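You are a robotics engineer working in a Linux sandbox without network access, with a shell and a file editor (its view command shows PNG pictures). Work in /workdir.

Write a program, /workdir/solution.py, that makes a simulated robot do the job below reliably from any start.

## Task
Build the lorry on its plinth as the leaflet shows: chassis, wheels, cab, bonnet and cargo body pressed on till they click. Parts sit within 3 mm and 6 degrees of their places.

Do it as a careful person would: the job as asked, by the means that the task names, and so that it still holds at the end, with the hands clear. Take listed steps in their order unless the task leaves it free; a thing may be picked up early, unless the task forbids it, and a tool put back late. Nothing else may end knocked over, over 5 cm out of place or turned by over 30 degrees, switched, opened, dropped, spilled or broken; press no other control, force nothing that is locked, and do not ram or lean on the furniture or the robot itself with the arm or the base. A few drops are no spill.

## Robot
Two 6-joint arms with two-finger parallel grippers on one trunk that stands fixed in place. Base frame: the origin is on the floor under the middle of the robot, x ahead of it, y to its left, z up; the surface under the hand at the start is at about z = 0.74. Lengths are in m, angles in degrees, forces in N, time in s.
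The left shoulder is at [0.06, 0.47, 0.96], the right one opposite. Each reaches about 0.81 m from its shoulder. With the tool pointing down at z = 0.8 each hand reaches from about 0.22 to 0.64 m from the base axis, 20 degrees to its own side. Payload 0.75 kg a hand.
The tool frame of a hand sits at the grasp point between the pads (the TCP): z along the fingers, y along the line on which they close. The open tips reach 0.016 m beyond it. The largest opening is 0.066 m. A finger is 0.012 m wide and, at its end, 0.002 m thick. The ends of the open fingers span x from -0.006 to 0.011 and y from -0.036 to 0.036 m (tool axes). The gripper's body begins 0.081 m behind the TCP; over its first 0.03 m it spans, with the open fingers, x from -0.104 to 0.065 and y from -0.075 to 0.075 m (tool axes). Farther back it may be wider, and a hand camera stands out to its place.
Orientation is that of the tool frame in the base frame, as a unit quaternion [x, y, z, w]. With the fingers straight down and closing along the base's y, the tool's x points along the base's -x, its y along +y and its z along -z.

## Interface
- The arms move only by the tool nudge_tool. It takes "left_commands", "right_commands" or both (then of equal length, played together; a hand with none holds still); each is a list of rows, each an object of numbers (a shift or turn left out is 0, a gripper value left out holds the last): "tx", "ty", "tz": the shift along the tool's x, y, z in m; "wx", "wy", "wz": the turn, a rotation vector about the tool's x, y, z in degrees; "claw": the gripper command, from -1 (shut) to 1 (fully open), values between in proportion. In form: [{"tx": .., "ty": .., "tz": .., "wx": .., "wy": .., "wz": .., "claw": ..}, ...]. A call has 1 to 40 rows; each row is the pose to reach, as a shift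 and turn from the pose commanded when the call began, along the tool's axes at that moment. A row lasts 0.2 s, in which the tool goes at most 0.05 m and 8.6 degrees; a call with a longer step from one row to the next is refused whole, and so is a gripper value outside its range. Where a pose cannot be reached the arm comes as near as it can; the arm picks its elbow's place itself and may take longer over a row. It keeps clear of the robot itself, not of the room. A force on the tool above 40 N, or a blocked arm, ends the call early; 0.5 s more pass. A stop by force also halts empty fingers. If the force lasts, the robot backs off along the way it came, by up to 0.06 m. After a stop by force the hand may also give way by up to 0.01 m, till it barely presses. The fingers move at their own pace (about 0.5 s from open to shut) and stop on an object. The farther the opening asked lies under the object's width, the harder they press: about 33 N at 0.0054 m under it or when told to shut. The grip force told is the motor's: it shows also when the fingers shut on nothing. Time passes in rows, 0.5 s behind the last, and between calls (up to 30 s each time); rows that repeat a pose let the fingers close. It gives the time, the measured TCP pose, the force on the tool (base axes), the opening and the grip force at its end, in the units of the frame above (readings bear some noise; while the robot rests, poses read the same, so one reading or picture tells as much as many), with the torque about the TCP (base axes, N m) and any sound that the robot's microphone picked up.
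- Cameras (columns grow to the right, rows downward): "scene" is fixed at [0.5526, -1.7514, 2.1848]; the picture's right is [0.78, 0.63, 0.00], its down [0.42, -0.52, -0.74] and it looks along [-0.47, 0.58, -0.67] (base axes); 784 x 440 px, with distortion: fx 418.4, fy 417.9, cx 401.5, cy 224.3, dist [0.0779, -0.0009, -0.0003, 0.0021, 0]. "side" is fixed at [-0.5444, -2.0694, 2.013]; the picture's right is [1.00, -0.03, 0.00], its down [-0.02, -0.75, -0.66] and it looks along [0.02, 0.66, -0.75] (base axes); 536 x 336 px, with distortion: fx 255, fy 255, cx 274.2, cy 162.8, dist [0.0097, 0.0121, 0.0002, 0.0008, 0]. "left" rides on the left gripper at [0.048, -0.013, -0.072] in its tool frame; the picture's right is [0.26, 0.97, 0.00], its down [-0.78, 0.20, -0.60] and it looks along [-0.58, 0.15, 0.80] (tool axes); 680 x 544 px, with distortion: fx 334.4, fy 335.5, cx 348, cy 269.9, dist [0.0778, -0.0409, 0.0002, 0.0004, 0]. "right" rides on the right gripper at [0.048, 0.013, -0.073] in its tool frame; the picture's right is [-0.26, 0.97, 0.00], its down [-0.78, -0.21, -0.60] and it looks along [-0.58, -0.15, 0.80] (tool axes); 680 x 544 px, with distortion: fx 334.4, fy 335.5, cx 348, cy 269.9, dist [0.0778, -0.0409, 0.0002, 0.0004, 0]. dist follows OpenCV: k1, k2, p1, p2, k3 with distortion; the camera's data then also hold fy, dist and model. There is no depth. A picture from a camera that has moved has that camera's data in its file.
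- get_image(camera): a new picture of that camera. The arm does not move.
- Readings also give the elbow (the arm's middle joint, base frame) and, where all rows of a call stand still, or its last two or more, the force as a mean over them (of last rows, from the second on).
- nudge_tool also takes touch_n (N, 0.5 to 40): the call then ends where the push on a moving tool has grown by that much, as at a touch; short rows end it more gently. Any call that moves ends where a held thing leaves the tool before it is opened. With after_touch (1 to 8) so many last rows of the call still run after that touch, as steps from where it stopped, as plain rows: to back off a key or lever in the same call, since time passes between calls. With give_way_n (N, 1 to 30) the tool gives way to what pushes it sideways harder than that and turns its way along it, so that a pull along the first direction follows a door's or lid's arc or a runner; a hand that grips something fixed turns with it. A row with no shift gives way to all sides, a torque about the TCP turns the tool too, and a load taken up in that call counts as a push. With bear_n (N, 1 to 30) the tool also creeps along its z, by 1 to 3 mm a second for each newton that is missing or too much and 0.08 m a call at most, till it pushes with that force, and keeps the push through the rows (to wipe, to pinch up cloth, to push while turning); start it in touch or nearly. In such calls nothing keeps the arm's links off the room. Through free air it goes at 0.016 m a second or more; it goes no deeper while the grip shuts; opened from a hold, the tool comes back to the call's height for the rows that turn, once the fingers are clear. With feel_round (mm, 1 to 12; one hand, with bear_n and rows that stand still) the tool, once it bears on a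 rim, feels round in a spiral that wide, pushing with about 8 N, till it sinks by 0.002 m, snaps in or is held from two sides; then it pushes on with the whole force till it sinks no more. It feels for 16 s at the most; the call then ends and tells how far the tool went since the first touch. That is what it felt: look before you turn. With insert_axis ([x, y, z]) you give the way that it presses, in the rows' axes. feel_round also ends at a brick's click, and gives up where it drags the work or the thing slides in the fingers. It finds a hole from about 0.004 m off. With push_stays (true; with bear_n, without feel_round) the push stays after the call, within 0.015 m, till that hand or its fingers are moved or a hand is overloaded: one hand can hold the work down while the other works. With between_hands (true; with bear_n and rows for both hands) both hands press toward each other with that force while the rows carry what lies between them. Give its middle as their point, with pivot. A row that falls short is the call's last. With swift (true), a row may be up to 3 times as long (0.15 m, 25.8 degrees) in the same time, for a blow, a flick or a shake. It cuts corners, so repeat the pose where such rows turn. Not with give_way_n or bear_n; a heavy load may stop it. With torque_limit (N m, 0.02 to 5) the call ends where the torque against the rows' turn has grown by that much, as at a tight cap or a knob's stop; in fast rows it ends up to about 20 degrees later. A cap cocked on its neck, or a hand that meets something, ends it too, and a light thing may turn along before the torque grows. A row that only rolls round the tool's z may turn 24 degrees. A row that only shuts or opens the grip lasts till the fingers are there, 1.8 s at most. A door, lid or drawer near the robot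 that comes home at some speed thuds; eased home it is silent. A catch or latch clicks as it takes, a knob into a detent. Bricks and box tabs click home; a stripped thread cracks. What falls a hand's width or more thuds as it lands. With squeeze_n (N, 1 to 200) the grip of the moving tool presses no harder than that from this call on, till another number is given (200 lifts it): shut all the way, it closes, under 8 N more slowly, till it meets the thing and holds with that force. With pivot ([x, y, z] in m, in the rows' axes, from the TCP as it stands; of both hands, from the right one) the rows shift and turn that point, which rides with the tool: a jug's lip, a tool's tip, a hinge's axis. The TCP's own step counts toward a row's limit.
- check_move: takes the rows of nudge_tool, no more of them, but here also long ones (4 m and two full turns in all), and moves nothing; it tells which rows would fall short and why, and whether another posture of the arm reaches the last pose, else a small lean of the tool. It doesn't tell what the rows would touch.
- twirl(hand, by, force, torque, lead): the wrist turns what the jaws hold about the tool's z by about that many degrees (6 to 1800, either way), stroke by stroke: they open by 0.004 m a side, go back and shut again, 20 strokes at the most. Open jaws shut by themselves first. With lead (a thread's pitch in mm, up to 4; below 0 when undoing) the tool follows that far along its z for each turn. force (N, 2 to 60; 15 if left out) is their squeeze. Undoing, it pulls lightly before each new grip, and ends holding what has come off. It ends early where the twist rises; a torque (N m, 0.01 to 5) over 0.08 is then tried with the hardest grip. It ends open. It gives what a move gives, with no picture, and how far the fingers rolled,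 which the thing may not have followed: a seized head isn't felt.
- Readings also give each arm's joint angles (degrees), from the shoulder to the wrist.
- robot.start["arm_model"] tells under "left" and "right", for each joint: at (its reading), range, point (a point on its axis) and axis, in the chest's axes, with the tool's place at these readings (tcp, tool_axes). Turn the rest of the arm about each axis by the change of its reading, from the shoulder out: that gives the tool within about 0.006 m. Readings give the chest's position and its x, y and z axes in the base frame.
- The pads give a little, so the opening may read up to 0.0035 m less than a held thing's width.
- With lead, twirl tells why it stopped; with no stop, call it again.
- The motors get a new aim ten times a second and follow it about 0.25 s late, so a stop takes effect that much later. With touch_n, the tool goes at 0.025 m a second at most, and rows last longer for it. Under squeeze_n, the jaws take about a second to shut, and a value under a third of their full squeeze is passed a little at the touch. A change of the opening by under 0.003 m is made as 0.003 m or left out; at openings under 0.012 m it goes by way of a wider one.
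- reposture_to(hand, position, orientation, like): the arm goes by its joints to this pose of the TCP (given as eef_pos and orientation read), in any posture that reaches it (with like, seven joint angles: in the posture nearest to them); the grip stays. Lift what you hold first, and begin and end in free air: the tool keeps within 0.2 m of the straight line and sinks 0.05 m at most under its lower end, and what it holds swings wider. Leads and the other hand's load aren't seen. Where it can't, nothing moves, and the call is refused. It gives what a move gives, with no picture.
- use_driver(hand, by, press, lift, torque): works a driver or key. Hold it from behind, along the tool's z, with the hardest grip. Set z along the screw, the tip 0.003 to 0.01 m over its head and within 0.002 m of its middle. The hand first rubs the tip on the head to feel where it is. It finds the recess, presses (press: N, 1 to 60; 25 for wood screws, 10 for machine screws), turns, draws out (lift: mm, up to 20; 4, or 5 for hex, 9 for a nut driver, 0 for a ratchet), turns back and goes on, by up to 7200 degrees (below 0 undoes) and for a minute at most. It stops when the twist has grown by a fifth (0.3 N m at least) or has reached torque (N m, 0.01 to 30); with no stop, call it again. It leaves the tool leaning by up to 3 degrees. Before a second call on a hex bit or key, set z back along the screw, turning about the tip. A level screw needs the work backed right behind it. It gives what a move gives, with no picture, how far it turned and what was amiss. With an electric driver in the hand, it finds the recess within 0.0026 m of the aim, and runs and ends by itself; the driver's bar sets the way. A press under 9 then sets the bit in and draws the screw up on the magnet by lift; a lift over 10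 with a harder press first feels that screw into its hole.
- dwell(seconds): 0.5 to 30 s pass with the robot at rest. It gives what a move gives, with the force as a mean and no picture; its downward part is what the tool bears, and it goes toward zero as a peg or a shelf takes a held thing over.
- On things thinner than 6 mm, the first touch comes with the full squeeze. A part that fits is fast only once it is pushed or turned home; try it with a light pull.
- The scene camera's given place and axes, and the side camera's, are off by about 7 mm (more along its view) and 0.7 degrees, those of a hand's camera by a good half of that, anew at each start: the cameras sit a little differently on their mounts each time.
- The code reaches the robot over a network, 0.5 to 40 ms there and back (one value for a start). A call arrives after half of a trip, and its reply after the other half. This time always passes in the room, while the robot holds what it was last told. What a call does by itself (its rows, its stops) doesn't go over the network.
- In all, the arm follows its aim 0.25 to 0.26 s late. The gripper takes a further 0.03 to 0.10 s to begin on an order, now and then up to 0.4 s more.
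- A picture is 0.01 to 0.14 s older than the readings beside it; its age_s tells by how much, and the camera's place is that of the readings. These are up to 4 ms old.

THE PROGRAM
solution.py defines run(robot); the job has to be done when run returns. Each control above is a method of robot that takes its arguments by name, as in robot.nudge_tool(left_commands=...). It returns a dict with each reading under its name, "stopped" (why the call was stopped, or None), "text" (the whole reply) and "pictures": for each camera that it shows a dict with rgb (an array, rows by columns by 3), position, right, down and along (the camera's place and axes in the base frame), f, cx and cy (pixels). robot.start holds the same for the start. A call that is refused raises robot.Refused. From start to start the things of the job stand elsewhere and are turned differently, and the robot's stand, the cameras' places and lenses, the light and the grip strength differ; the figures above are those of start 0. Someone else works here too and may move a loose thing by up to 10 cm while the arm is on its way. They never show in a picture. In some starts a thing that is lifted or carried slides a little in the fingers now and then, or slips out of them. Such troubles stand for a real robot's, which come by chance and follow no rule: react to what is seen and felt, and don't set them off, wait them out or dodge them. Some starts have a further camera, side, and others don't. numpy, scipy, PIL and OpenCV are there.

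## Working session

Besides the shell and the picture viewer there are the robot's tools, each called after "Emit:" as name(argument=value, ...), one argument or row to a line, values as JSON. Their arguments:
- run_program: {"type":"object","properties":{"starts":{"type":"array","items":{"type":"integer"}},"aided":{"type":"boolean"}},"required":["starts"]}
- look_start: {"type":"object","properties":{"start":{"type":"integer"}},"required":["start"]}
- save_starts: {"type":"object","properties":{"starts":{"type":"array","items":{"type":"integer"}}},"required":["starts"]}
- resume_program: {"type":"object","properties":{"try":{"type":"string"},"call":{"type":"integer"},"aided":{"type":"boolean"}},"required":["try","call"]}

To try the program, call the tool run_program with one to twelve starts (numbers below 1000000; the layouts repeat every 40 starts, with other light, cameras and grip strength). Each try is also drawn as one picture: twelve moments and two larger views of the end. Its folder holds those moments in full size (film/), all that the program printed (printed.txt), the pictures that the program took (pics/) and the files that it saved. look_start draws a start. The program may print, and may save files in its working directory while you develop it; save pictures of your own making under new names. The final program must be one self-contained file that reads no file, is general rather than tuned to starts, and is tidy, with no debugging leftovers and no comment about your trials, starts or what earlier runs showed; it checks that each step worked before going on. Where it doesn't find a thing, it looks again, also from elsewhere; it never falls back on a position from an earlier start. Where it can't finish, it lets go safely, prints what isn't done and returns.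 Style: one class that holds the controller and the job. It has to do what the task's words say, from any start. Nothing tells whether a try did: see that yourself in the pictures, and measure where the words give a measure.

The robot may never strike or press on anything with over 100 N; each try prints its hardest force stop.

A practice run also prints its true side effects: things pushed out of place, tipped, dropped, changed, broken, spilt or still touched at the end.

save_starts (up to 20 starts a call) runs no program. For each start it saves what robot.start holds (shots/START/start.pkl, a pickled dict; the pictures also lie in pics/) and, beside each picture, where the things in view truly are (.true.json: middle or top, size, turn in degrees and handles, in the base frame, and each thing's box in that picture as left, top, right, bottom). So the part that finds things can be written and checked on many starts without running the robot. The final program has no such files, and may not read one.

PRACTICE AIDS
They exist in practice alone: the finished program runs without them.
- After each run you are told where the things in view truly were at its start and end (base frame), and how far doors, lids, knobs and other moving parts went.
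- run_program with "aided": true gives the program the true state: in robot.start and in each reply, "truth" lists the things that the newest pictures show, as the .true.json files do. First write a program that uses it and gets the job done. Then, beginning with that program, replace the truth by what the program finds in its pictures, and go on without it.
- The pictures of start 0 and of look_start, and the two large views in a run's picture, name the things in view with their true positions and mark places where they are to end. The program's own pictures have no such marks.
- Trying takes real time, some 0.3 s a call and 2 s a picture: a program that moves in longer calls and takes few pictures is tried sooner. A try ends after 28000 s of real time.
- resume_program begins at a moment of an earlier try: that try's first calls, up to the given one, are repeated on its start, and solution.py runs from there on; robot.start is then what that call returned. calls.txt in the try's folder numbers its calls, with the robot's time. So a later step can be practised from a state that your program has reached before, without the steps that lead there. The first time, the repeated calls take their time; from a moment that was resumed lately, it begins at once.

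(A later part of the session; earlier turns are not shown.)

Emit:
run_program(
  starts=[90,86,93,82,94,91,78,88],
  aided=true,
)

```text
start 90: the program ran to its end; ended at 1034 s after 792 calls; force stops 0; side effects: none; picture: runs/043_start90/film.png
truly, at the start (base frame, m): slate plinth middle [0.456, 0.108, 0.768], turned -91.0 degrees; lorry engine middle [0.313, 0.36, 0.765], turned 150.0 degrees; lorry radiator middle [0.43, 0.586, 0.746], turned -6.0 degrees; lorry seat middle [0.496, 0.47, 0.77], turned 6.0 degrees; lorry seat middle [0.33, 0.542, 0.77], turned 172.0 degrees; steering column middle [0.503, 0.405, 0.767], turned 95.0 degrees; lorry windscreen middle [0.596, -0.212, 0.767], turned -92.0 degrees; cab roof middle [0.578, -0.089, 0.756], turned -92.0 degrees; lorry fuel tank middle [0.604, 0.486, 0.763], turned 117.0 degrees; oil drum middle [0.484, -0.101, 0.769], turned -129.0 degrees; oil drum middle [0.515, -0.284, 0.769], turned -43.0 degrees; tailgate middle [0.554, -0.21, 0.761], turned -92.0 degrees; lorry chassis middle [0.458, 0.267, 0.764], turned -90.0 degrees; lorry cab middle [0.578, 0.385, 0.787], turned -90.0 degrees; lorry bonnet middle [0.427, 0.401, 0.773], turned -90.0 degrees; cargo body middle [0.338, -0.054, 0.772], turned -8.0 degrees
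truly, at the end (base frame, m): slate plinth middle [0.455, 0.111, 0.768], turned -91.0 degrees; lorry engine middle [0.313, 0.36, 0.765], turned 150.0 degrees; lorry radiator middle [0.43, 0.586, 0.746], turned -6.0 degrees; lorry seat middle [0.436, 0.09, 0.829], turned -91.0 degrees; lorry seat middle [0.436, 0.132, 0.829], turned -91.0 degrees; steering column middle [0.412, 0.091, 0.827], turned 7.0 degrees; lorry windscreen middle [0.399, 0.112, 0.851], turned -91.0 degrees; cab roof middle [0.577, -0.089, 0.756], turned -92.0 degrees; lorry fuel tank middle [0.604, 0.486, 0.763], turned 117.0 degrees; oil drum middle [0.484, -0.101, 0.769], turned -129.0 degrees; oil drum middle [0.514, -0.284, 0.769], turned -43.0 degrees; tailgate middle [0.553, -0.21, 0.761], turned -92.0 degrees; lorry chassis middle [0.453, 0.111, 0.79], turned -91.0 degrees; lorry cab middle [0.424, 0.111, 0.838], turned -91.0 degrees; lorry bonnet middle [0.358, 0.112, 0.817], turned -91.0 degrees; cargo body middle [0.337, -0.054, 0.772], turned -8.0 degrees
Not done: step 2 (wheel), step 3 (wheel), step 4 (wheel), step 5 (wheel), step 6 (radiator), step 7 (engine), step 14 (roof), step 15 (tank), step 16 (cargo), step 17 (drum), step 18 (drum), step 19 (wheel), step 20 (tailgate)

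start 86: the program ran to its end; ended at 1159 s after 835 calls; force stops 0; side effects: none; picture: runs/043_start86/film.png
truly, at the start (base frame, m): slate plinth middle [0.464, 0.064, 0.768], turned -91.0 degrees; lorry engine middle [0.338, 0.317, 0.765], turned -90.0 degrees; lorry radiator middle [0.332, 0.387, 0.77], turned -90.0 degrees; lorry seat middle [0.541, 0.482, 0.77], turned -51.0 degrees; lorry seat middle [0.508, 0.375, 0.77], turned -27.0 degrees; steering column middle [0.5, 0.305, 0.767], turned 128.0 degrees; lorry windscreen middle [0.585, -0.252, 0.767], turned -91.0 degrees; cab roof middle [0.566, -0.091, 0.756], turned 148.0 degrees; lorry fuel tank middle [0.615, 0.444, 0.763], turned -65.0 degrees; oil drum middle [0.514, -0.039, 0.754], turned 178.0 degrees; oil drum middle [0.481, -0.245, 0.769], turned 92.0 degrees; lorry chassis middle [0.458, 0.217, 0.764], turned -90.0 degrees; lorry cab middle [0.578, 0.335, 0.787], turned -90.0 degrees; lorry bonnet middle [0.427, 0.351, 0.773], turned -90.0 degrees; cargo body middle [0.337, -0.123, 0.772], turned -136.0 degrees; lorry wheel middle [0.342, 0.453, 0.774], turned 149.0 degrees
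truly, at the end (base frame, m): slate plinth middle [0.467, 0.068, 0.768], turned -90.0 degrees; lorry engine middle [0.338, 0.317, 0.765], turned -90.0 degrees; lorry radiator middle [0.332, 0.387, 0.77], turned -90.0 degrees; lorry seat middle [0.448, 0.047, 0.829], turned -90.0 degrees; lorry seat middle [0.448, 0.089, 0.829], turned -90.0 degrees; steering column middle [0.424, 0.047, 0.827], turned -140.0 degrees; lorry windscreen middle [0.41, 0.068, 0.851], turned -90.0 degrees; cab roof middle [0.528, -0.09, 0.756], turned 148.0 degrees; lorry fuel tank middle [0.615, 0.444, 0.763], turned -65.0 degrees; oil drum middle [0.452, -0.481, 0.754], turned 13.0 degrees; oil drum middle [0.441, -0.242, 0.769], turned 92.0 degrees; tailgate middle [0.503, -0.249, 0.761], turned -91.0 degrees; lorry chassis middle [0.465, 0.068, 0.79], turned -90.0 degrees; lorry cab middle [0.436, 0.068, 0.838], turned -90.0 degrees; lorry bonnet middle [0.37, 0.068, 0.817], turned -90.0 degrees; cargo body middle [0.298, -0.12, 0.772], turned -137.0 degrees
Setback: no way to take hold of the right mat
Setback: no way to take hold of the right mat
Setback: no way to take hold of the right mat
Not done: step 2 (wheel), step 3 (wheel), step 4 (wheel), step 5 (wheel), step 6 (radiator), step 7 (engine), step 14 (roof), step 15 (tank), step 16 (cargo), step 17 (drum), step 18 (drum), step 19 (wheel), step 20 (tailgate)

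start 93: the program ran to its end; ended at 1203 s after 862 calls; force stops 0; side effects: none; picture: runs/043_start93/film.png
truly, at the start (base frame, m): slate plinth middle [0.465, 0.045, 0.768], turned -90.0 degrees; lorry engine middle [0.338, 0.317, 0.765], turned -90.0 degrees; lorry radiator middle [0.353, 0.36, 0.77], turned 20.0 degrees; lorry seat middle [0.41, 0.531, 0.752], turned -1.0 degrees; lorry seat middle [0.508, 0.52, 0.752], turned -19.0 degrees; steering column middle [0.487, 0.321, 0.767], turned -177.0 degrees; lorry windscreen middle [0.592, -0.256, 0.767], turned -90.0 degrees; cab roof middle [0.57, -0.134, 0.756], turned -90.0 degrees; lorry fuel tank middle [0.616, 0.453, 0.763], turned 176.0 degrees; oil drum middle [0.511, -0.083, 0.769], turned -176.0 degrees; oil drum middle [0.526, -0.365, 0.769], turned -85.0 degrees; tailgate middle [0.55, -0.256, 0.761], turned -90.0 degrees; lorry chassis middle [0.458, 0.217, 0.764], turned -90.0 degrees; lorry cab middle [0.572, 0.328, 0.778], turned 16.0 degrees; lorry bonnet middle [0.427, 0.351, 0.773], turned -90.0 degrees; cargo body middle [0.393, -0.121, 0.772], turned -132.0 degrees
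truly, at the end (base frame, m): slate plinth middle [0.469, 0.078, 0.768], turned -90.0 degrees; lorry engine middle [0.338, 0.317, 0.765], turned -90.0 degrees; lorry radiator middle [0.353, 0.36, 0.77], turned 20.0 degrees; lorry seat middle [0.45, 0.099, 0.829], turned -90.0 degrees; lorry seat middle [0.45, 0.057, 0.829], turned -90.0 degrees; steering column middle [0.426, 0.057, 0.827], turned -83.0 degrees; lorry windscreen middle [0.412, 0.078, 0.851], turned -90.0 degrees; cab roof middle [0.57, -0.134, 0.756], turned -90.0 degrees; lorry fuel tank middle [0.616, 0.453, 0.763], turned 176.0 degrees; oil drum middle [0.511, -0.083, 0.769], turned -176.0 degrees; oil drum middle [0.526, -0.365, 0.769], turned -85.0 degrees; tailgate middle [0.55, -0.256, 0.761], turned -90.0 degrees; lorry chassis middle [0.467, 0.078, 0.79], turned -90.0 degrees; lorry cab middle [0.438, 0.078, 0.838], turned -90.0 degrees; lorry bonnet middle [0.372, 0.077, 0.817], turned -90.0 degrees; cargo body middle [0.392, -0.121, 0.772], turned -132.0 degrees
Not done: step 2 (wheel), step 3 (wheel), step 4 (wheel), step 5 (wheel), step 6 (radiator), step 7 (engine), step 14 (roof), step 15 (tank), step 16 (cargo), step 17 (drum), step 18 (drum), step 19 (wheel), step 20 (tailgate)

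start 82: the program ran to its end; ended at 1178 s after 849 calls; force stops 0; side effects: none; picture: runs/043_start82/film.png
truly, at the start (base frame, m): slate plinth middle [0.404, 0.054, 0.768], turned -92.0 degrees; lorry engine middle [0.288, 0.317, 0.765], turned -90.0 degrees; lorry radiator middle [0.372, 0.517, 0.746], turned 175.0 degrees; lorry seat middle [0.458, 0.457, 0.77], turned -90.0 degrees; lorry seat middle [0.458, 0.395, 0.77], turned -90.0 degrees; steering column middle [0.458, 0.323, 0.767], turned -90.0 degrees; lorry windscreen middle [0.544, -0.243, 0.767], turned -86.0 degrees; cab roof middle [0.514, -0.122, 0.756], turned -86.0 degrees; lorry fuel tank middle [0.532, 0.443, 0.763], turned -90.0 degrees; oil drum middle [0.407, -0.075, 0.769], turned -87.0 degrees; oil drum middle [0.281, -0.28, 0.769], turned -18.0 degrees; tailgate middle [0.502, -0.245, 0.761], turned -86.0 degrees; lorry chassis middle [0.408, 0.217, 0.764], turned -90.0 degrees; lorry cab middle [0.528, 0.335, 0.787], turned -90.0 degrees; lorry bonnet middle [0.377, 0.351, 0.773], turned -90.0 degrees; cargo body middle [0.298, -0.13, 0.772], turned -5.0 degrees
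truly, at the end (base frame, m): slate plinth middle [0.404, 0.072, 0.768], turned -91.0 degrees; lorry engine middle [0.288, 0.317, 0.765], turned -90.0 degrees; lorry radiator middle [0.372, 0.517, 0.746], turned 175.0 degrees; lorry seat middle [0.385, 0.093, 0.829], turned -91.0 degrees; lorry seat middle [0.385, 0.052, 0.829], turned -91.0 degrees; steering column middle [0.361, 0.052, 0.827], turned 110.0 degrees; lorry windscreen middle [0.347, 0.073, 0.851], turned -91.0 degrees; cab roof middle [0.514, -0.122, 0.756], turned -86.0 degrees; lorry fuel tank middle [0.532, 0.443, 0.763], turned -90.0 degrees; oil drum middle [0.407, -0.075, 0.769], turned -87.0 degrees; oil drum middle [0.281, -0.28, 0.769], turned -18.0 degrees; tailgate middle [0.502, -0.245, 0.761], turned -86.0 degrees; lorry chassis middle [0.402, 0.072, 0.79], turned -91.0 degrees; lorry cab middle [0.373, 0.073, 0.838], turned -91.0 degrees; lorry bonnet middle [0.307, 0.074, 0.817], turned -91.0 degrees; cargo body middle [0.298, -0.13, 0.772], turned -5.0 degrees
Not done: step 2 (wheel), step 3 (wheel), step 4 (wheel), step 5 (wheel), step 6 (radiator), step 7 (engine), step 14 (roof), step 15 (tank), step 16 (cargo), step 17 (drum), step 18 (drum), step 19 (wheel), step 20 (tailgate)

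start 94: the program ran to its end; ended at 1259 s after 933 calls; force stops 0; side effects: none; picture: runs/043_start94/film.png
truly, at the start (base frame, m): slate plinth middle [0.459, 0.043, 0.768], turned -91.0 degrees; lorry engine middle [0.338, 0.317, 0.765], turned -90.0 degrees; lorry radiator middle [0.369, 0.489, 0.77], turned -11.0 degrees; lorry seat middle [0.433, 0.525, 0.753], turned -101.0 degrees; lorry seat middle [0.362, 0.388, 0.77], turned 85.0 degrees; steering column middle [0.5, 0.293, 0.767], turned -133.0 degrees; lorry windscreen middle [0.6, -0.253, 0.767], turned -90.0 degrees; cab roof middle [0.578, -0.131, 0.756], turned -90.0 degrees; lorry fuel tank middle [0.594, 0.455, 0.763], turned 23.0 degrees; oil drum middle [0.498, -0.045, 0.76], turned 136.0 degrees; oil drum middle [0.468, -0.282, 0.769], turned 77.0 degrees; tailgate middle [0.558, -0.253, 0.761], turned -90.0 degrees; lorry chassis middle [0.458, 0.217, 0.764], turned -90.0 degrees; lorry cab middle [0.578, 0.335, 0.787], turned -90.0 degrees; lorry bonnet middle [0.427, 0.351, 0.773], turned -90.0 degrees; cargo body middle [0.372, -0.133, 0.772], turned -90.0 degrees
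truly, at the end (base frame, m): slate plinth middle [0.458, 0.074, 0.768], turned -89.0 degrees; lorry engine middle [0.338, 0.317, 0.765], turned -90.0 degrees; lorry radiator middle [0.369, 0.489, 0.77], turned -11.0 degrees; lorry seat middle [0.439, 0.053, 0.829], turned -89.0 degrees; lorry seat middle [0.439, 0.095, 0.829], turned -90.0 degrees; steering column middle [0.415, 0.052, 0.827], turned 179.0 degrees; lorry windscreen middle [0.401, 0.073, 0.851], turned -89.0 degrees; cab roof middle [0.578, -0.131, 0.756], turned -90.0 degrees; lorry fuel tank middle [0.594, 0.455, 0.763], turned 23.0 degrees; oil drum middle [0.465, -0.046, 0.754], turned 40.0 degrees; oil drum middle [0.468, -0.282, 0.769], turned 78.0 degrees; tailgate middle [0.558, -0.253, 0.761], turned -90.0 degrees; lorry chassis middle [0.456, 0.074, 0.79], turned -89.0 degrees; lorry cab middle [0.427, 0.073, 0.838], turned -89.0 degrees; lorry bonnet middle [0.361, 0.072, 0.817], turned -89.0 degrees; cargo body middle [0.372, -0.133, 0.772], turned -90.0 degrees
Setback: the seat has caught on something
Not done: step 2 (wheel), step 3 (wheel), step 4 (wheel), step 5 (wheel), step 6 (radiator), step 7 (engine), step 14 (roof), step 15 (tank), step 16 (cargo), step 17 (drum), step 18 (drum), step 19 (wheel), step 20 (tailgate)

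start 91: the program ran to its end; ended at 1501 s after 1097 calls; force stops 0; side effects: none; picture: runs/043_start91/film.png
truly, at the start (base frame, m): slate plinth middle [0.555, 0.055, 0.768], turned -92.0 degrees; lorry engine middle [0.438, 0.317, 0.765], turned -90.0 degrees; lorry radiator middle [0.457, 0.413, 0.77], turned 175.0 degrees; lorry seat middle [0.447, 0.517, 0.753], turned -100.0 degrees; lorry seat middle [0.589, 0.505, 0.762], turned 176.0 degrees; steering column middle [0.59, 0.288, 0.767], turned 18.0 degrees; lorry windscreen middle [0.7, -0.253, 0.767], turned -90.0 degrees; cab roof middle [0.666, -0.113, 0.756], turned -104.0 degrees; lorry fuel tank middle [0.682, 0.443, 0.763], turned -90.0 degrees; oil drum middle [0.59, -0.111, 0.769], turned -90.0 degrees; oil drum middle [0.554, -0.199, 0.769], turned 127.0 degrees; tailgate middle [0.658, -0.253, 0.761], turned -90.0 degrees; lorry chassis middle [0.558, 0.217, 0.764], turned -90.0 degrees; lorry cab middle [0.678, 0.335, 0.787], turned -90.0 degrees; lorry bonnet middle [0.527, 0.351, 0.773], turned -90.0 degrees; cargo body middle [0.43, -0.128, 0.772], turned 101.0 degrees
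truly, at the end (base frame, m): slate plinth middle [0.554, 0.08, 0.768], turned -91.0 degrees; lorry engine middle [0.438, 0.317, 0.765], turned -90.0 degrees; lorry radiator middle [0.457, 0.413, 0.77], turned 175.0 degrees; steering column middle [0.511, 0.06, 0.827], turned 84.0 degrees; lorry windscreen middle [0.498, 0.081, 0.851], turned -91.0 degrees; cab roof middle [0.665, -0.106, 0.756], turned -103.0 degrees; lorry fuel tank middle [0.682, 0.443, 0.763], turned -90.0 degrees; oil drum middle [0.589, -0.104, 0.769], turned -90.0 degrees; oil drum middle [0.553, -0.192, 0.769], turned 127.0 degrees; tailgate middle [0.658, -0.245, 0.761], turned -90.0 degrees; lorry chassis middle [0.552, 0.08, 0.79], turned -91.0 degrees; lorry cab middle [0.523, 0.08, 0.838], turned -91.0 degrees; lorry bonnet middle [0.457, 0.082, 0.817], turned -91.0 degrees; cargo body middle [0.429, -0.122, 0.772], turned 101.0 degrees; lorry wheel middle [0.442, 0.453, 0.774], turned 149.0 degrees; lorry wheel middle [0.532, 0.453, 0.774], turned 149.0 degrees
Not done: step 2 (wheel), step 3 (wheel), step 4 (wheel), step 5 (wheel), step 6 (radiator), step 7 (engine), step 14 (roof), step 15 (tank), step 16 (cargo), step 17 (drum), step 18 (drum), step 19 (wheel), step 20 (tailgate)

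start 78: the program ran to its end; ended at 1182 s after 877 calls; force stops 0; side effects: none; picture: runs/043_start78/film.png
truly, at the start (base frame, m): slate plinth middle [0.455, 0.05, 0.768], turned -90.0 degrees; lorry engine middle [0.338, 0.317, 0.765], turned -90.0 degrees; lorry radiator middle [0.489, 0.298, 0.77], turned 86.0 degrees; lorry seat middle [0.352, 0.379, 0.77], turned -43.0 degrees; lorry seat middle [0.571, 0.523, 0.752], turned -14.0 degrees; steering column middle [0.52, 0.395, 0.767], turned -44.0 degrees; lorry windscreen middle [0.6, -0.253, 0.767], turned -90.0 degrees; cab roof middle [0.568, -0.108, 0.756], turned 100.0 degrees; lorry fuel tank middle [0.592, 0.426, 0.763], turned 69.0 degrees; oil drum middle [0.48, -0.152, 0.769], turned 31.0 degrees; oil drum middle [0.457, -0.251, 0.769], turned -53.0 degrees; tailgate middle [0.558, -0.253, 0.761], turned -90.0 degrees; lorry chassis middle [0.458, 0.217, 0.764], turned -90.0 degrees; lorry cab middle [0.578, 0.335, 0.787], turned -90.0 degrees; lorry bonnet middle [0.427, 0.351, 0.773], turned -90.0 degrees; cargo body middle [0.372, -0.133, 0.772], turned -90.0 degrees
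truly, at the end (base frame, m): slate plinth middle [0.456, 0.081, 0.768], turned -90.0 degrees; lorry engine middle [0.338, 0.317, 0.765], turned -90.0 degrees; lorry radiator middle [0.489, 0.298, 0.77], turned 86.0 degrees; lorry seat middle [0.437, 0.101, 0.829], turned -89.0 degrees; lorry seat middle [0.437, 0.06, 0.829], turned -89.0 degrees; steering column middle [0.413, 0.059, 0.827], turned -132.0 degrees; lorry windscreen middle [0.399, 0.08, 0.851], turned -89.0 degrees; cab roof middle [0.567, -0.108, 0.756], turned 100.0 degrees; lorry fuel tank middle [0.592, 0.426, 0.763], turned 69.0 degrees; oil drum middle [0.479, -0.152, 0.769], turned 31.0 degrees; oil drum middle [0.456, -0.251, 0.769], turned -53.0 degrees; tailgate middle [0.557, -0.253, 0.761], turned -90.0 degrees; lorry chassis middle [0.454, 0.081, 0.79], turned -90.0 degrees; lorry cab middle [0.425, 0.081, 0.838], turned -89.0 degrees; lorry bonnet middle [0.359, 0.08, 0.817], turned -89.0 degrees; cargo body middle [0.371, -0.133, 0.772], turned -90.0 degrees
Setback: the steering is not where it was
Not done: step 2 (wheel), step 3 (wheel), step 4 (wheel), step 5 (wheel), step 6 (radiator), step 7 (engine), step 14 (roof), step 15 (tank), step 16 (cargo), step 17 (drum), step 18 (drum), step 19 (wheel), step 20 (tailgate)

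start 88: the program ran to its end; ended at 1063 s after 825 calls; force stops 0; side effects: none; picture: runs/043_start88/film.png
truly, at the start (base frame, m): slate plinth middle [0.477, 0.054, 0.768], turned -90.0 degrees; lorry engine middle [0.312, 0.331, 0.765], turned 105.0 degrees; lorry radiator middle [0.332, 0.387, 0.77], turned -90.0 degrees; lorry seat middle [0.528, 0.465, 0.77], turned -7.0 degrees; lorry seat middle [0.464, 0.521, 0.753], turned -94.0 degrees; steering column middle [0.498, 0.291, 0.767], turned -10.0 degrees; lorry windscreen middle [0.59, -0.234, 0.767], turned -91.0 degrees; cab roof middle [0.569, -0.112, 0.756], turned -91.0 degrees; lorry fuel tank middle [0.582, 0.443, 0.763], turned -90.0 degrees; oil drum middle [0.488, -0.057, 0.769], turned -103.0 degrees; oil drum middle [0.478, -0.315, 0.769], turned 37.0 degrees; tailgate middle [0.548, -0.233, 0.761], turned -91.0 degrees; lorry chassis middle [0.458, 0.217, 0.764], turned -90.0 degrees; lorry cab middle [0.578, 0.335, 0.787], turned -90.0 degrees; lorry bonnet middle [0.427, 0.351, 0.773], turned -90.0 degrees; cargo body middle [0.363, -0.111, 0.772], turned -91.0 degrees
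truly, at the end (base frame, m): slate plinth middle [0.477, 0.085, 0.768], turned -89.0 degrees; lorry engine middle [0.312, 0.331, 0.765], turned 105.0 degrees; lorry radiator middle [0.332, 0.387, 0.77], turned -90.0 degrees; lorry seat middle [0.458, 0.064, 0.829], turned -89.0 degrees; lorry seat middle [0.458, 0.105, 0.829], turned -89.0 degrees; steering column middle [0.434, 0.063, 0.827], turned -46.0 degrees; lorry windscreen middle [0.421, 0.084, 0.851], turned -89.0 degrees; cab roof middle [0.569, -0.112, 0.756], turned -91.0 degrees; lorry fuel tank middle [0.582, 0.443, 0.763], turned -90.0 degrees; oil drum middle [0.488, -0.057, 0.769], turned -103.0 degrees; oil drum middle [0.478, -0.315, 0.769], turned 37.0 degrees; tailgate middle [0.547, -0.233, 0.761], turned -91.0 degrees; lorry chassis middle [0.475, 0.085, 0.79], turned -89.0 degrees; lorry cab middle [0.446, 0.084, 0.838], turned -89.0 degrees; lorry bonnet middle [0.381, 0.083, 0.817], turned -89.0 degrees; cargo body middle [0.363, -0.111, 0.772], turned -91.0 degrees
Not done: step 2 (wheel), step 3 (wheel), step 4 (wheel), step 5 (wheel), step 6 (radiator), step 7 (engine), step 14 (roof), step 15 (tank), step 16 (cargo), step 17 (drum), step 18 (drum), step 19 (wheel), step 20 (tailgate)
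```

```bash
cd /workdir; for d in runs/043_*; do echo == $d; grep -E "probe|recheck" $d/log.txt | paste - - | awk '{print $2, $5, $7, "c",$14,"s",$16,"n",$18,"mis",$20,$21,$22}' | sort -k3,3 -k2,2n | tr '\n' '|'; echo; done; grep -E "SETBACK|    at |again|heard: (pop|thud)" runs/043_*/log.txt | grep -v judge | cut -c1-200
```

```text
== runs/043_start78
11 9 652 c -0.6 s 810 n steering: mis 10 colours 859|9 9 False c -838 s 0.14 n 468 mis 2.3 0.0 1.0|9 10 False c -784 s 0.16 n 526 mis 2.5 0.5 5.1|11 11 False c -927 s 0.06 n 491 mis 0.4 -0.0 0.0|9 11 False c -968 s 0.06 n 490 mis 0.5 -0.0 0.1|11 12 False c -1217 s 0.29 n 748 mis 2.5 0.0 1.3|9 12 False c -1276 s 0.30 n 761 mis 2.8 0.0 1.3|11 9 True c 744 s 0.50 n 525 mis 0.4 -0.6 2.0|12 9 True c 478 s 0.46 n 455 mis 0.3 -0.5 1.9|11 10 True c 929 s 0.51 n 528 mis 0.4 -0.6 1.8|12 10 True c 746 s 0.48 n 531 mis 0.4 -0.8 2.0|12 11 True c -186 s 0.33 n 436 mis 0.2 0.3 0.4|12 12 True c -136 s 0.56 n 757 mis 0.8 -0.0 0.1|
== runs/043_start82
9 9 False c -704 s 0.12 n 467 mis 2.5 0.1 1.6|9 10 False c -672 s 0.15 n 573 mis 1.7 0.2 2.4|11 11 False c -920 s 0.04 n 474 mis 0.2 -0.0 0.1|9 11 False c -937 s 0.05 n 478 mis 0.4 -0.0 0.1|11 12 False c -1363 s 0.27 n 774 mis 4.4 -0.0 0.0|9 12 False c -1374 s 0.27 n 776 mis 4.2 -0.0 0.1|11 9 True c 746 s 0.49 n 490 mis 0.7 -0.5 1.4|12 9 True c 480 s 0.46 n 429 mis 0.6 -0.5 1.6|11 10 True c 891 s 0.49 n 527 mis 0.4 -0.5 2.1|12 10 True c 713 s 0.44 n 525 mis 0.3 -0.4 2.1|12 11 True c -178 s 0.34 n 385 mis 0.2 0.2 0.0|12 12 True c -245 s 0.54 n 728 mis 0.4 0.0 0.0|
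== runs/043_start86
9 9 False c -771 s 0.13 n 524 mis 1.5 0.2 2.1|9 10 False c -641 s 0.16 n 550 mis 1.8 0.0 1.8|11 11 False c -1003 s 0.06 n 482 mis 0.2 -0.0 0.2|9 11 False c -1030 s 0.07 n 477 mis 0.4 0.0 0.2|11 12 False c -1487 s 0.25 n 822 mis 3.9 -0.0 1.7|9 12 False c -1523 s 0.26 n 824 mis 3.8 -0.0 1.7|11 9 True c 833 s 0.50 n 536 mis 0.5 -0.5 1.5|12 9 True c 529 s 0.43 n 452 mis 0.3 -0.4 0.8|11 10 True c 998 s 0.47 n 563 mis 0.7 -0.5 1.8|12 10 True c 839 s 0.41 n 560 mis 0.7 -0.7 2.2|12 11 True c -208 s 0.34 n 381 mis 0.3 0.4 0.0|12 12 True c -233 s 0.52 n 785 mis 0.5 0.0 0.1|
== runs/043_start88
9 9 False c -648 s 0.13 n 503 mis 2.0 0.2 1.7|9 10 False c -557 s 0.13 n 601 mis 1.8 0.2 3.1|11 11 False c -981 s 0.06 n 506 mis 0.7 0.0 0.2|9 11 False c -987 s 0.07 n 499 mis 0.3 0.0 0.4|11 12 False c -1308 s 0.27 n 770 mis 2.4 0.0 0.8|9 12 False c -1291 s 0.28 n 771 mis 1.4 0.0 0.5|11 9 True c 747 s 0.48 n 525 mis 0.3 -0.6 3.3|12 9 True c 466 s 0.45 n 433 mis 0.2 -0.9 3.5|11 10 True c 876 s 0.46 n 547 mis 0.4 -0.4 1.9|12 10 True c 736 s 0.44 n 543 mis 0.4 -0.6 1.7|12 11 True c -172 s 0.36 n 433 mis 0.1 0.2 0.3|12 12 True c -317 s 0.54 n 774 mis 0.5 -0.0 0.0|
== runs/043_start90
9 9 False c -653 s 0.11 n 438 mis 1.8 0.2 1.6|9 10 False c -728 s 0.16 n 594 mis 2.3 0.5 1.6|11 11 False c -934 s 0.06 n 490 mis 0.4 -0.0 0.2|9 11 False c -954 s 0.06 n 494 mis 0.5 -0.0 0.2|11 12 False c -1267 s 0.30 n 770 mis 4.1 -0.0 0.9|9 12 False c -1217 s 0.29 n 742 mis 1.9 0.0 1.3|11 9 True c 711 s 0.50 n 478 mis 0.4 -0.8 3.4|12 9 True c 468 s 0.46 n 417 mis 0.3 -0.6 3.8|11 10 True c 956 s 0.50 n 540 mis 0.6 -0.6 2.0|12 10 True c 765 s 0.44 n 539 mis 0.6 -0.5 2.2|12 11 True c -200 s 0.33 n 415 mis 0.3 0.4 0.3|12 12 True c -259 s 0.56 n 749 mis 0.4 -0.0 0.2|
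== runs/043_start91
9 9 False c -683 s 0.16 n 485 mis 2.0 0.0 3.8|9 10 False c -497 s 0.16 n 518 mis 1.9 0.1 2.1|11 11 False c -917 s 0.08 n 485 mis 0.3 -0.0 0.1|9 11 False c -950 s 0.08 n 490 mis 0.3 -0.0 0.1|11 12 False c -1143 s 0.27 n 740 mis 3.6 0.0 0.6|9 12 False c -1187 s 0.27 n 733 mis 3.7 0.0 0.5|11 9 True c 697 s 0.46 n 510 mis 0.5 -0.6 2.7|12 9 True c 428 s 0.44 n 425 mis 0.2 -0.6 3.0|11 10 True c 773 s 0.45 n 506 mis 0.7 -0.5 1.9|12 10 True c 606 s 0.41 n 513 mis 0.4 -0.6 2.2|12 11 True c -215 s 0.35 n 405 mis 0.1 0.6 0.2|12 12 True c -259 s 0.53 n 734 mis 0.4 0.0 0.1|
== runs/043_start93
9 9 False c -842 s 0.14 n 515 mis 2.9 -0.0 1.7|9 10 False c -830 s 0.15 n 646 mis 1.4 0.2 2.6|11 11 False c -1040 s 0.07 n 508 mis 0.2 -0.0 0.1|9 11 False c -1047 s 0.07 n 507 mis 0.5 -0.0 0.1|11 12 False c -1443 s 0.28 n 856 mis 3.6 0.0 1.2|9 12 False c -1479 s 0.30 n 852 mis 3.6 -0.0 1.2|11 9 True c 881 s 0.44 n 530 mis 0.5 -0.4 1.3|12 9 True c 575 s 0.42 n 437 mis 0.1 -0.4 0.6|11 10 True c 1041 s 0.42 n 593 mis 0.6 -0.7 2.1|12 10 True c 848 s 0.38 n 586 mis 0.5 -0.5 2.1|12 11 True c -168 s 0.31 n 427 mis 0.3 1.0 0.1|12 12 True c -272 s 0.54 n 799 mis 0.3 0.0 0.1|
== runs/043_start94
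9 9 False c -700 s 0.15 n 439 mis 1.9 0.2 2.1|9 10 False c -725 s 0.18 n 519 mis 1.6 0.0 1.9|11 11 False c -907 s 0.07 n 471 mis 0.3 0.0 0.0|9 11 False c -923 s 0.08 n 471 mis 0.5 -0.0 0.1|11 12 False c -1395 s 0.29 n 734 mis 4.2 0.0 0.4|9 12 False c -1373 s 0.28 n 729 mis 4.3 -0.0 0.6|11 9 True c 671 s 0.48 n 495 mis 0.7 -0.3 1.4|12 9 True c 418 s 0.44 n 445 mis 0.5 -0.4 1.0|11 10 True c 859 s 0.48 n 542 mis 0.5 -0.2 1.7|12 10 True c 695 s 0.42 n 559 mis 0.5 -0.4 1.6|12 11 True c -205 s 0.35 n 379 mis 0.1 0.6 0.2|12 12 True c -149 s 0.54 n 722 mis 0.3 0.0 0.2|
runs/043_start78/log.txt:  781 11 steering: SETBACK RuntimeError('the steering is not where it was') 
runs/043_start78/log.txt:    at attempt><lambda>>advance>advance>fit>take>seize>clasp>fail
runs/043_start86/log.txt: 1141 end: SETBACK RuntimeError('no way to take hold of the right mat') 
runs/043_start86/log.txt:    at attempt><lambda>>shove>shove>fail
runs/043_start86/log.txt: 1146 end: SETBACK RuntimeError('no way to take hold of the right mat') 
runs/043_start86/log.txt:    at attempt><lambda>>shove>shove>fail
runs/043_start86/log.txt: 1152 end: SETBACK RuntimeError('no way to take hold of the right mat') 
runs/043_start86/log.txt:    at attempt><lambda>>shove>shove>fail
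runs/043_start94/log.txt:  672 9 seat: SETBACK RuntimeError('the seat has caught on something') 
runs/043_start94/log.txt:    at attempt><lambda>>advance>advance>fit>insert>lower>lower>line_up>fail
```

```bash
cd /workdir; for d in runs/043_*; do echo == $d; awk '/ (seat|steering|windscreen): plan/{p=1} p' $d/log.txt | grep -E ": (plan|before|crept|result|SETBACK)|^  creep" | sed -E 's/\(left.*//; s/^ *[0-9]+ //; s/regrasp/rg/' | tr -s ' ' | tr '\n' ' ' | sed -E 's/([0-9]+ [a-z]+: plan)/\n\1/g; s/[0-9]+ [a-z]+: (before|crept|result)/\1/g' | cut -c1-520; echo; done
```

```text
== runs/043_start78

9 seat: plan left 8.3 rg True hands 0 [-12. -0. 5.4] [127.3 0. 127.3]  creep e0 n10  
9 seat: plan left 3.8 rg False hands 0 [-8.6 -0. 39.9] [166.3 0. 68.9] before [-3.9 4.9 66.7] [-0.2 0.3 0.4]  creep e44 n46  crept [-3.1 4.5 17.2] [0.2 0.4 0.4] before [-0.3 0.2 16.9] [ 0.2 -0.1 -0.1]  creep e9 n36  crept [ 0.4 -0.4 0.3] [0.3 1.3 0.4] result [ 0.4 -0.2 1.4] score 0.58 click False  
10 seat: plan left 4.2 rg False hands 0 [-7.8 -0. 41.3] [170.4 0. 57.9] before [-3. -3.9 67.2] [0.2 0.2 0.3]  creep e44 n42  crept [-4. -4.3 17.8] [0.8 0.6 0.5] before [ 0.7 0.9 16.6] [-0. -0.1 0.2]  creep e9 n28  crept [ 0.5 0.2 -0.1] [-0.3 0.2 -0.2] result [ 0.9 -0.1 1.8] score 0.54 click False  
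11 steering: plan left 1.0 rg False hands 0 [ 3.6 0. 47.5] [ 0. 180. 0.] 11 steering: SETBACK RuntimeError('the steering is not where it was')  
11 steering: plan left 6.3 rg True hands 0 [ 7.3 -0. 45.7] [-161.4 -0. 79.6]  creep e0 n7  
11 steering: plan left 1.0 rg False hands 0 [-3.6 -0. 47.5] [180. 0. 0.] before [ 4.5 0.4 40. ] [-0. -0.2 -0. ]  creep e15 n22  crept [ 3.9 -0.5 18.1] [ 0.3 0.7 -0. ] before [ 0.2 0.1 19.7] [-0.2 -0.5 -0. ]  creep e9 n28  crept [-0.7 -0.5 0.2] [-0.5 1.3 -0.2] result [0.4 0.6 0.6] score 0.41 click False  
12 windscreen: plan right 1.4 rg False hands 0 [-0. -1.3 41.5] [-114.9 114.9 22.9] before [ 0.7 0.2 16.6] [ 0.1 -0.3 0.1]  creep e12 n40  crept [0. 0.5 0.1] [ 0.5 -0. 0. ] result [ 0.6 -0.3 0.5] score 0.59 click False  

== runs/043_start82

9 seat: plan left 7.1 rg True hands 0 [11.1 0. 50. ] [ 0. 180. 0.]  creep e0 n11  
9 seat: plan left 3.5 rg False hands 0 [-8.6 -0. 39.9] [166.3 0. 68.9] before [-3.4 4.3 67.5] [0. 0. 0.5]  creep e44 n43  crept [-2.3 4.3 16.4] [ 0.4 -0.4 1. ] before [ 0.4 0.1 17.3] [-0.1 0.1 -0.1]  creep e9 n29  crept [ 0.4 -0.3 -0.6] [0.2 1.1 0.3] result [ 0.8 -0.6 0.9] score 0.56 click False  
10 seat: plan left 7.2 rg True hands 0 [11.1 0. 50. ] [ 0. 180. 0.]  creep e0 n9  
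10 seat: plan left 3.5 rg False hands 0 [-8.6 -0. 39.9] [166.3 0. 68.9] before [-3. -3.6 66.7] [-0.5 0.2 -0.1]  creep e44 n41  crept [-3.2 -5.2 17.2] [-0.2 0.4 0.5] before [-0.1 1. 16.9] [-0.3 0.1 0.3]  creep e9 n26  crept [0.1 0.1 0.1] [-0. 2.4 0.3] result [ 0.5 -0.5 2.3] score 0.53 click False  
11 steering: plan left 1.0 rg False hands 0 [ 3.6 0. 47.5] [ 0. 180. 0.] before [-3.9 -0.7 39.8] [-0.3 -0.3 0. ]  creep e15 n19  crept [-4.3 0.5 19.1] [ 0. -0.5 0.1] before [ 0.4 -0.9 19.6] [-0.2 -0.5 0.2]  creep e9 n28  crept [ 0.8 0.4 -0.1] [-0.4 -1.5 0.4] result [0.4 0.4 0.6] score 0.44 click False  
12 windscreen: plan right 0.8 rg False hands 0 [-0. -1.3 41.5] [-114.9 114.9 22.9] before [ 0.7 -0.5 16. ] [-0.1 -0. 0.1]  creep e12 n20  crept [ 0.2 0.5 -0.2] [-0.2 0.4 0.1] result [ 0.2 -0.3 0.4] score 0.59 click False  

== runs/043_start86

9 seat: plan left 3.6 rg False hands 0 [-8.6 -0. 39.9] [166.3 0. 68.9] before [-3.1 5.4 66.8] [0.4 0. 0.5]  creep e44 n42  crept [-3.5 4.6 17.2] [ 0.6 -0.2 0.6] before [-0.9 0.2 17.5] [0.1 0. 0. ]  creep e9 n25  crept [ 0.4 -0.3 -1. ] [ 0.1 0.5 -0.3] result [ 0.8 -1.5 2.3] score 0.54 click False  
10 seat: plan left 3.3 rg False hands 0 [-8.6 -0. 39.9] [166.3 0. 68.9] before [-3.1 -4.4 67.2] [-0.1 0.1 -0.4]  creep e44 n44  crept [-2.9 -4.4 16.8] [-0.1 0.4 -0.4] before [ 0.8 0. 17.2] [-0.2 -0.1 0. ]  creep e9 n27  crept [0.4 0.4 0.1] [0.3 0.9 0.2] result [ 0.6 -0.4 2. ] score 0.51 click False  
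11 steering: plan left 1.4 rg False hands 0 [ 0.4 0. 48. ] [ 0. 165. 0.] before [ 3.2 -0.6 40. ] [ 0. 0.2 -0.1]  creep e15 n21  crept [ 4.4 -0.2 19.3] [-0. 0.2 -0.2] before [-0.9 0.9 18.6] [ 0.4 0.3 -0.2]  creep e9 n29  crept [-0.6 -0.2 0.5] [ 0.8 1.3 -0.3] result [0.9 0.3 1.4] score 0.38 click False  
12 windscreen: plan right 0.7 rg False hands 0 [ 0. 1.3 41.5] [114.9 114.9 -22.9] before [-0.2 -0.2 15.8] [ 0.1 -0. 0. ]  creep e12 n19  crept [-0.3 -0.5 -0.4] [ 0.1 -0.1 0.2] result [ 0.9 -0.3 1.6] score 0.61 click False   creep e0 n13  end: SETBACK RuntimeError('no way to take hold of the right mat')  end: SETBACK RuntimeError('no way to take hold of the right mat')  end: SETBACK RuntimeError('no way to take hold of the right mat')  

== runs/043_start88

9 seat: plan left 3.6 rg False hands 0 [-8.6 -0. 39.9] [166.3 0. 68.9] before [-3.9 5. 66.5] [-0.3 0.3 0. ]  creep e44 n45  crept [-3.1 4.9 16.2] [-0. 0.4 -0.4] before [-0.7 0.5 17.4] [-0. 0.2 0.1]  creep e9 n30  crept [-0. -0.3 0.1] [0.1 0.7 0.1] result [ 0.6 -0.9 2.8] score 0.56 click False  
10 seat: plan left 9.9 rg False hands 2 [ 8.5 -12.4 31. ] [-74.8 -74.8 -65.6] before [-2.7 -4.3 67.3] [-0. 0.2 0.2]  creep e44 n46  crept [-4.3 -5.4 17.2] [0.6 0.5 0.2] before [ 0.1 -1.2 19.8] [-0.4 -0.1 -0.3]  creep e9 n33  crept [ 0.2 -0. 0.5] [-0. 2.6 -0.7] result [ 0.2 -0.3 1.4] score 0.51 click False  
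11 steering: plan left 1.4 rg False hands 0 [-5.1 -0. 46.9] [179.6 0. 11.8] before [ 3.4 -0.6 40.3] [0.1 0.1 0.1]  creep e15 n26  crept [ 4. -0.3 18.2] [ 0.5 0.5 -0. ] before [ 0.8 -1.2 21.1] [-0. 0.2 0.2]  creep e9 n31  crept [-0.2 -0.1 0.5] [-0.2 0.8 0.1] result [0.1 0.4 0.9] score 0.39 click False  
12 windscreen: plan right 1.2 rg False hands 0 [ 0. -7.9 38.7] [-114.9 -114.9 -22.9] before [-0.3 -0.4 15.8] [0. 0.2 0.1]  creep e12 n37  crept [ 0.4 0.7 -0.7] [ 0.2 -0. 0. ] result [ 0.5 -0.5 0.8] score 0.59 click False  

== runs/043_start90

9 seat: plan left 3.5 rg False hands 0 [-8.6 -0. 39.9] [166.3 0. 68.9] before [-3. 4.6 67.4] [-0.6 0. -0.2]  creep e44 n42  crept [-3.2 4.3 17.2] [-0.4 -0.1 -0.1] before [-0.8 -0.9 18.2] [-0.2 0.3 -0.1]  creep e9 n30  crept [ 0.3 -0.5 0.2] [-0.3 1.6 -0.2] result [ 0.5 -0.6 2.4] score 0.55 click False  
10 seat: plan left 7.7 rg True hands 0 [ 9.5 0. 50.4] [ 0. 172.5 0. ]  creep e0 n8  
10 seat: plan left 3.6 rg False hands 0 [-8.6 -0. 39.9] [166.3 0. 68.9] before [-3.2 -3.7 66.7] [-0.2 -0.1 0.2]  creep e44 n43  crept [-2.7 -4.8 16.4] [-0.1 -0.6 0.2] before [-0.6 -1.3 18.4] [-0.3 0.1 -0.4]  creep e9 n31  crept [ 0.3 -0.1 0.3] [ 0.1 2.1 -0.2] result [ 0.4 -0.2 2.1] score 0.53 click False  
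11 steering: plan left 1.4 rg False hands 0 [-0.4 -0. 48. ] [-178.5 -0. 23.5] before [-4.1 0.3 40.3] [-0.1 -0.2 0.1]  creep e15 n23  crept [-4.1 -0.3 18.5] [ 0. 0.2 -0.1] before [-0.4 -0. 19.4] [-0. -0.1 0.1]  creep e9 n33  crept [0.8 0.3 0.5] [-0.2 -1.1 0. ] result [0.5 0.2 0.7] score 0.40 click False  
12 windscreen: plan right 1.4 rg False hands 0 [ 0. -9.1 37.6] [-110.4 -110.4 -29.6] before [ 1.1 -0.2 15.8] [ 0.3 -0.1 -0.3]  creep e12 n20  crept [ 0.3 0.5 -0.6] [ 0.1 -0.2 -0.2] result [ 0.4 -0.5 0.3] score 0.63 click False  

== runs/043_start91

9 seat: plan left 7.9 rg False hands 1 [-0. 12.4 5. ] [ 74.8 -74.8 65.6] before [-3.5 5.9 67.6] [ 0.6 -0. 0.1]  creep e44 n38  crept [-2.7 5.5 17.2] [0.3 0.4 0. ] before [ 0.6 0.7 19.1] [-0.3 -0.1 -0.3]  creep e9 n47  crept [ 0.1 -0.4 0.6] [-1.1 3.6 -0. ] result [0.4 0.1 2.4] score 0.49 click False  
10 seat: plan left 7.3 rg True hands 0 [11.1 0. 50. ] [ 0. 180. 0.]  creep e0 n13  
10 seat: plan left 3.5 rg False hands 0 [-8.6 -0. 39.9] [166.3 0. 68.9] before [-2.9 -3.6 66.6] [0. 0. 0.4]  creep e44 n44  crept [-2.1 -4.6 17.4] [0.3 0.3 0.2] before [-0. -1.2 16.9] [-0.2 -0. 0. ]  creep e9 n28  crept [ 0.5 0.6 13.3] [ 0.8 0.6 -0.3] before [ 0.6 -1.1 18.3] [-0.3 -0.3 -0.1]  creep e9 n29  crept [0.3 0.1 0.4] [ 0.1 1.8 -0.1] result [ 0.3 -0.2 2.3] score 0.49 click False  
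11 steering: plan left 1.7 rg False hands 0 [ 5.1 0. 46.9] [ -0. -172.5 -0. ] before [-3.7 -0.2 40.3] [-0.1 0.1 -0.1]  creep e15 n17  crept [-4. -0.5 19.1] [-0.3 -0.3 -0.4] before [-1.1 -0. 20.2] [ 0.2 0.1 -0.2]  creep e9 n30  crept [0.4 0.4 0. ] [ 0.4 -1. -0.6] result [0.2 0.4 0.8] score 0.45 click False  
12 windscreen: plan right 2.8 rg False hands 0 [ 0. -10.2 36.3] [-105.7 -105.7 -35.9] before [-0.6 -0.3 15.7] [ 0.1 0.2 -0.2]  creep e12 n71  crept [0.8 2. 9.1] [ 0.7 0.3 -0.6] before [-0.2 0.1 16. ] [-0. 0.1 0.2]  creep e12 n33  crept [0.1 0.4 0.1] [-0.6 0.9 0. ] result [ 0.8 -0.3 2.7] score 0.75 click False  

== runs/043_start93

9 seat: plan left 8.4 rg True hands 0 [-10.1 -0. 33.6] [142.8 0. 109.6]  creep e0 n12  
9 seat: plan left 4.2 rg False hands 0 [-8.6 -0. 39.9] [166.3 0. 68.9] before [-3.1 4.9 67.3] [0.3 0. 0.7]  creep e44 n44  crept [-2.9 5.1 16.9] [ 0.6 -0.6 0.5] before [-1.4 0. 17. ] [-0.1 0.2 0. ]  creep e9 n28  crept [ 0.1 -0.3 0.6] [-0.5 1.6 -0. ] result [ 0.3 -0. 1.1] score 0.54 click False  
10 seat: plan left 8.8 rg True hands 0 [-12.5 -0. 8.6] [142.8 0. 109.6]  creep e0 n9  
10 seat: plan left 4.2 rg False hands 0 [-8.6 -0. 39.9] [166.3 0. 68.9] before [-2.8 -4.6 67.1] [-0.3 0. -0.2]  creep e44 n43  crept [-3.1 -3.9 16.6] [-0.2 0.5 -0.7] before [-0.9 -0.9 18. ] [-0.1 0.4 0.3]  creep e9 n29  crept [0.4 0.2 0.2] [0.1 1.3 0.2] result [ 0.9 -1.7 2.8] score 0.56 click False  
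11 steering: plan left 1.4 rg False hands 0 [ 5.1 0. 46.9] [ -0. -172.5 -0. ] before [-4.7 -0.2 40.1] [-0. 0.3 0. ]  creep e15 n28  crept [-3.7 -0.3 17.6] [0.4 0.2 0. ] before [-1. 0.3 20.1] [-0. -0.1 0.1]  creep e9 n32  crept [0.2 0.4 0.4] [ 0.1 -1. 0.1] result [0.2 0.3 0. ] score 0.40 click False  
12 windscreen: plan right 1.0 rg False hands 0 [ 0. 1.3 41.5] [114.9 114.9 -22.9] before [ 0.8 -0.4 16.9] [ 0.5 -0.4 0.1]  creep e12 n22  crept [ 0. -0.3 -0.2] [ 0.4 -0.3 0.3] result [ 0.4 -0.4 0.7] score 0.55 click False  

== runs/043_start94

9 seat: plan left 6.8 rg False hands 1 [ -0. -12. 10.6] [-69.3 69.3 69.3] before [-2.8 4.5 66.3] [-0.7 0.1 -0.3]  creep e44 n44  crept [-2.1 3.6 14.4] [-0.9 0.2 -0.1] before [-1.5 -1.7 14.4] [-0.4 0.4 -0.3] 9 seat: SETBACK RuntimeError('the seat has caught on something')   creep e0 n11  
9 seat: plan right 4.1 rg False hands 0 [-7.8 -0. 41.3] [170.4 0. 57.9] before [-2.6 4.8 67.4] [-0.3 -0.2 -0.3]  creep e44 n40  crept [-2.3 6.1 17.4] [-0.4 -0.1 -0.1] before [-0.2 -0.3 17.8] [-0.2 -0. -0.2]  creep e9 n19  crept [ 0.8 -0.3 0.4] [ 0.1 -0.2 -0.2] result [1.2 0.1 1.4] score 0.58 click False  
10 seat: plan left 3.6 rg False hands 0 [-8.6 -0. 39.9] [166.3 0. 68.9] before [-2.5 -4.2 67.3] [0. 0.1 0.4]  creep e44 n43  crept [-2.9 -4.3 17.8] [0.1 0.5 0. ] before [ 0.5 -1.2 17.1] [-0.1 0.1 0. ]  creep e9 n25  crept [0.4 0.2 0.1] [0.3 1.1 0.1] result [ 0.7 -0.2 0.7] score 0.52 click False  
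11 steering: plan left 1.4 rg False hands 0 [ 0.4 0. 48. ] [ 0. 165. 0.] before [ 3.8 0.1 41.3] [ 0.2 -0.1 -0.1]  creep e15 n23  crept [ 4.1 0.1 18.3] [ 0.2 -0.1 -0.3] before [-0.4 0.4 18.4] [0. 0.4 0.2]  creep e9 n28  crept [-0.2 -0.3 0.1] [-0.1 1. -0.3] result [0.3 0.2 0.6] score 0.39 click False  
12 windscreen: plan right 1.1 rg False hands 0 [-0. -1.3 41.5] [-114.9 114.9 22.9] before [-0.8 -0.5 15.9] [-0.1 0.2 0.2]  creep e12 n28  crept [ 0.2 0.4 -0. ] [-0.5 0.5 0.2] result [ 0.2 -0.3 0.7] score 0.58 click False  
```

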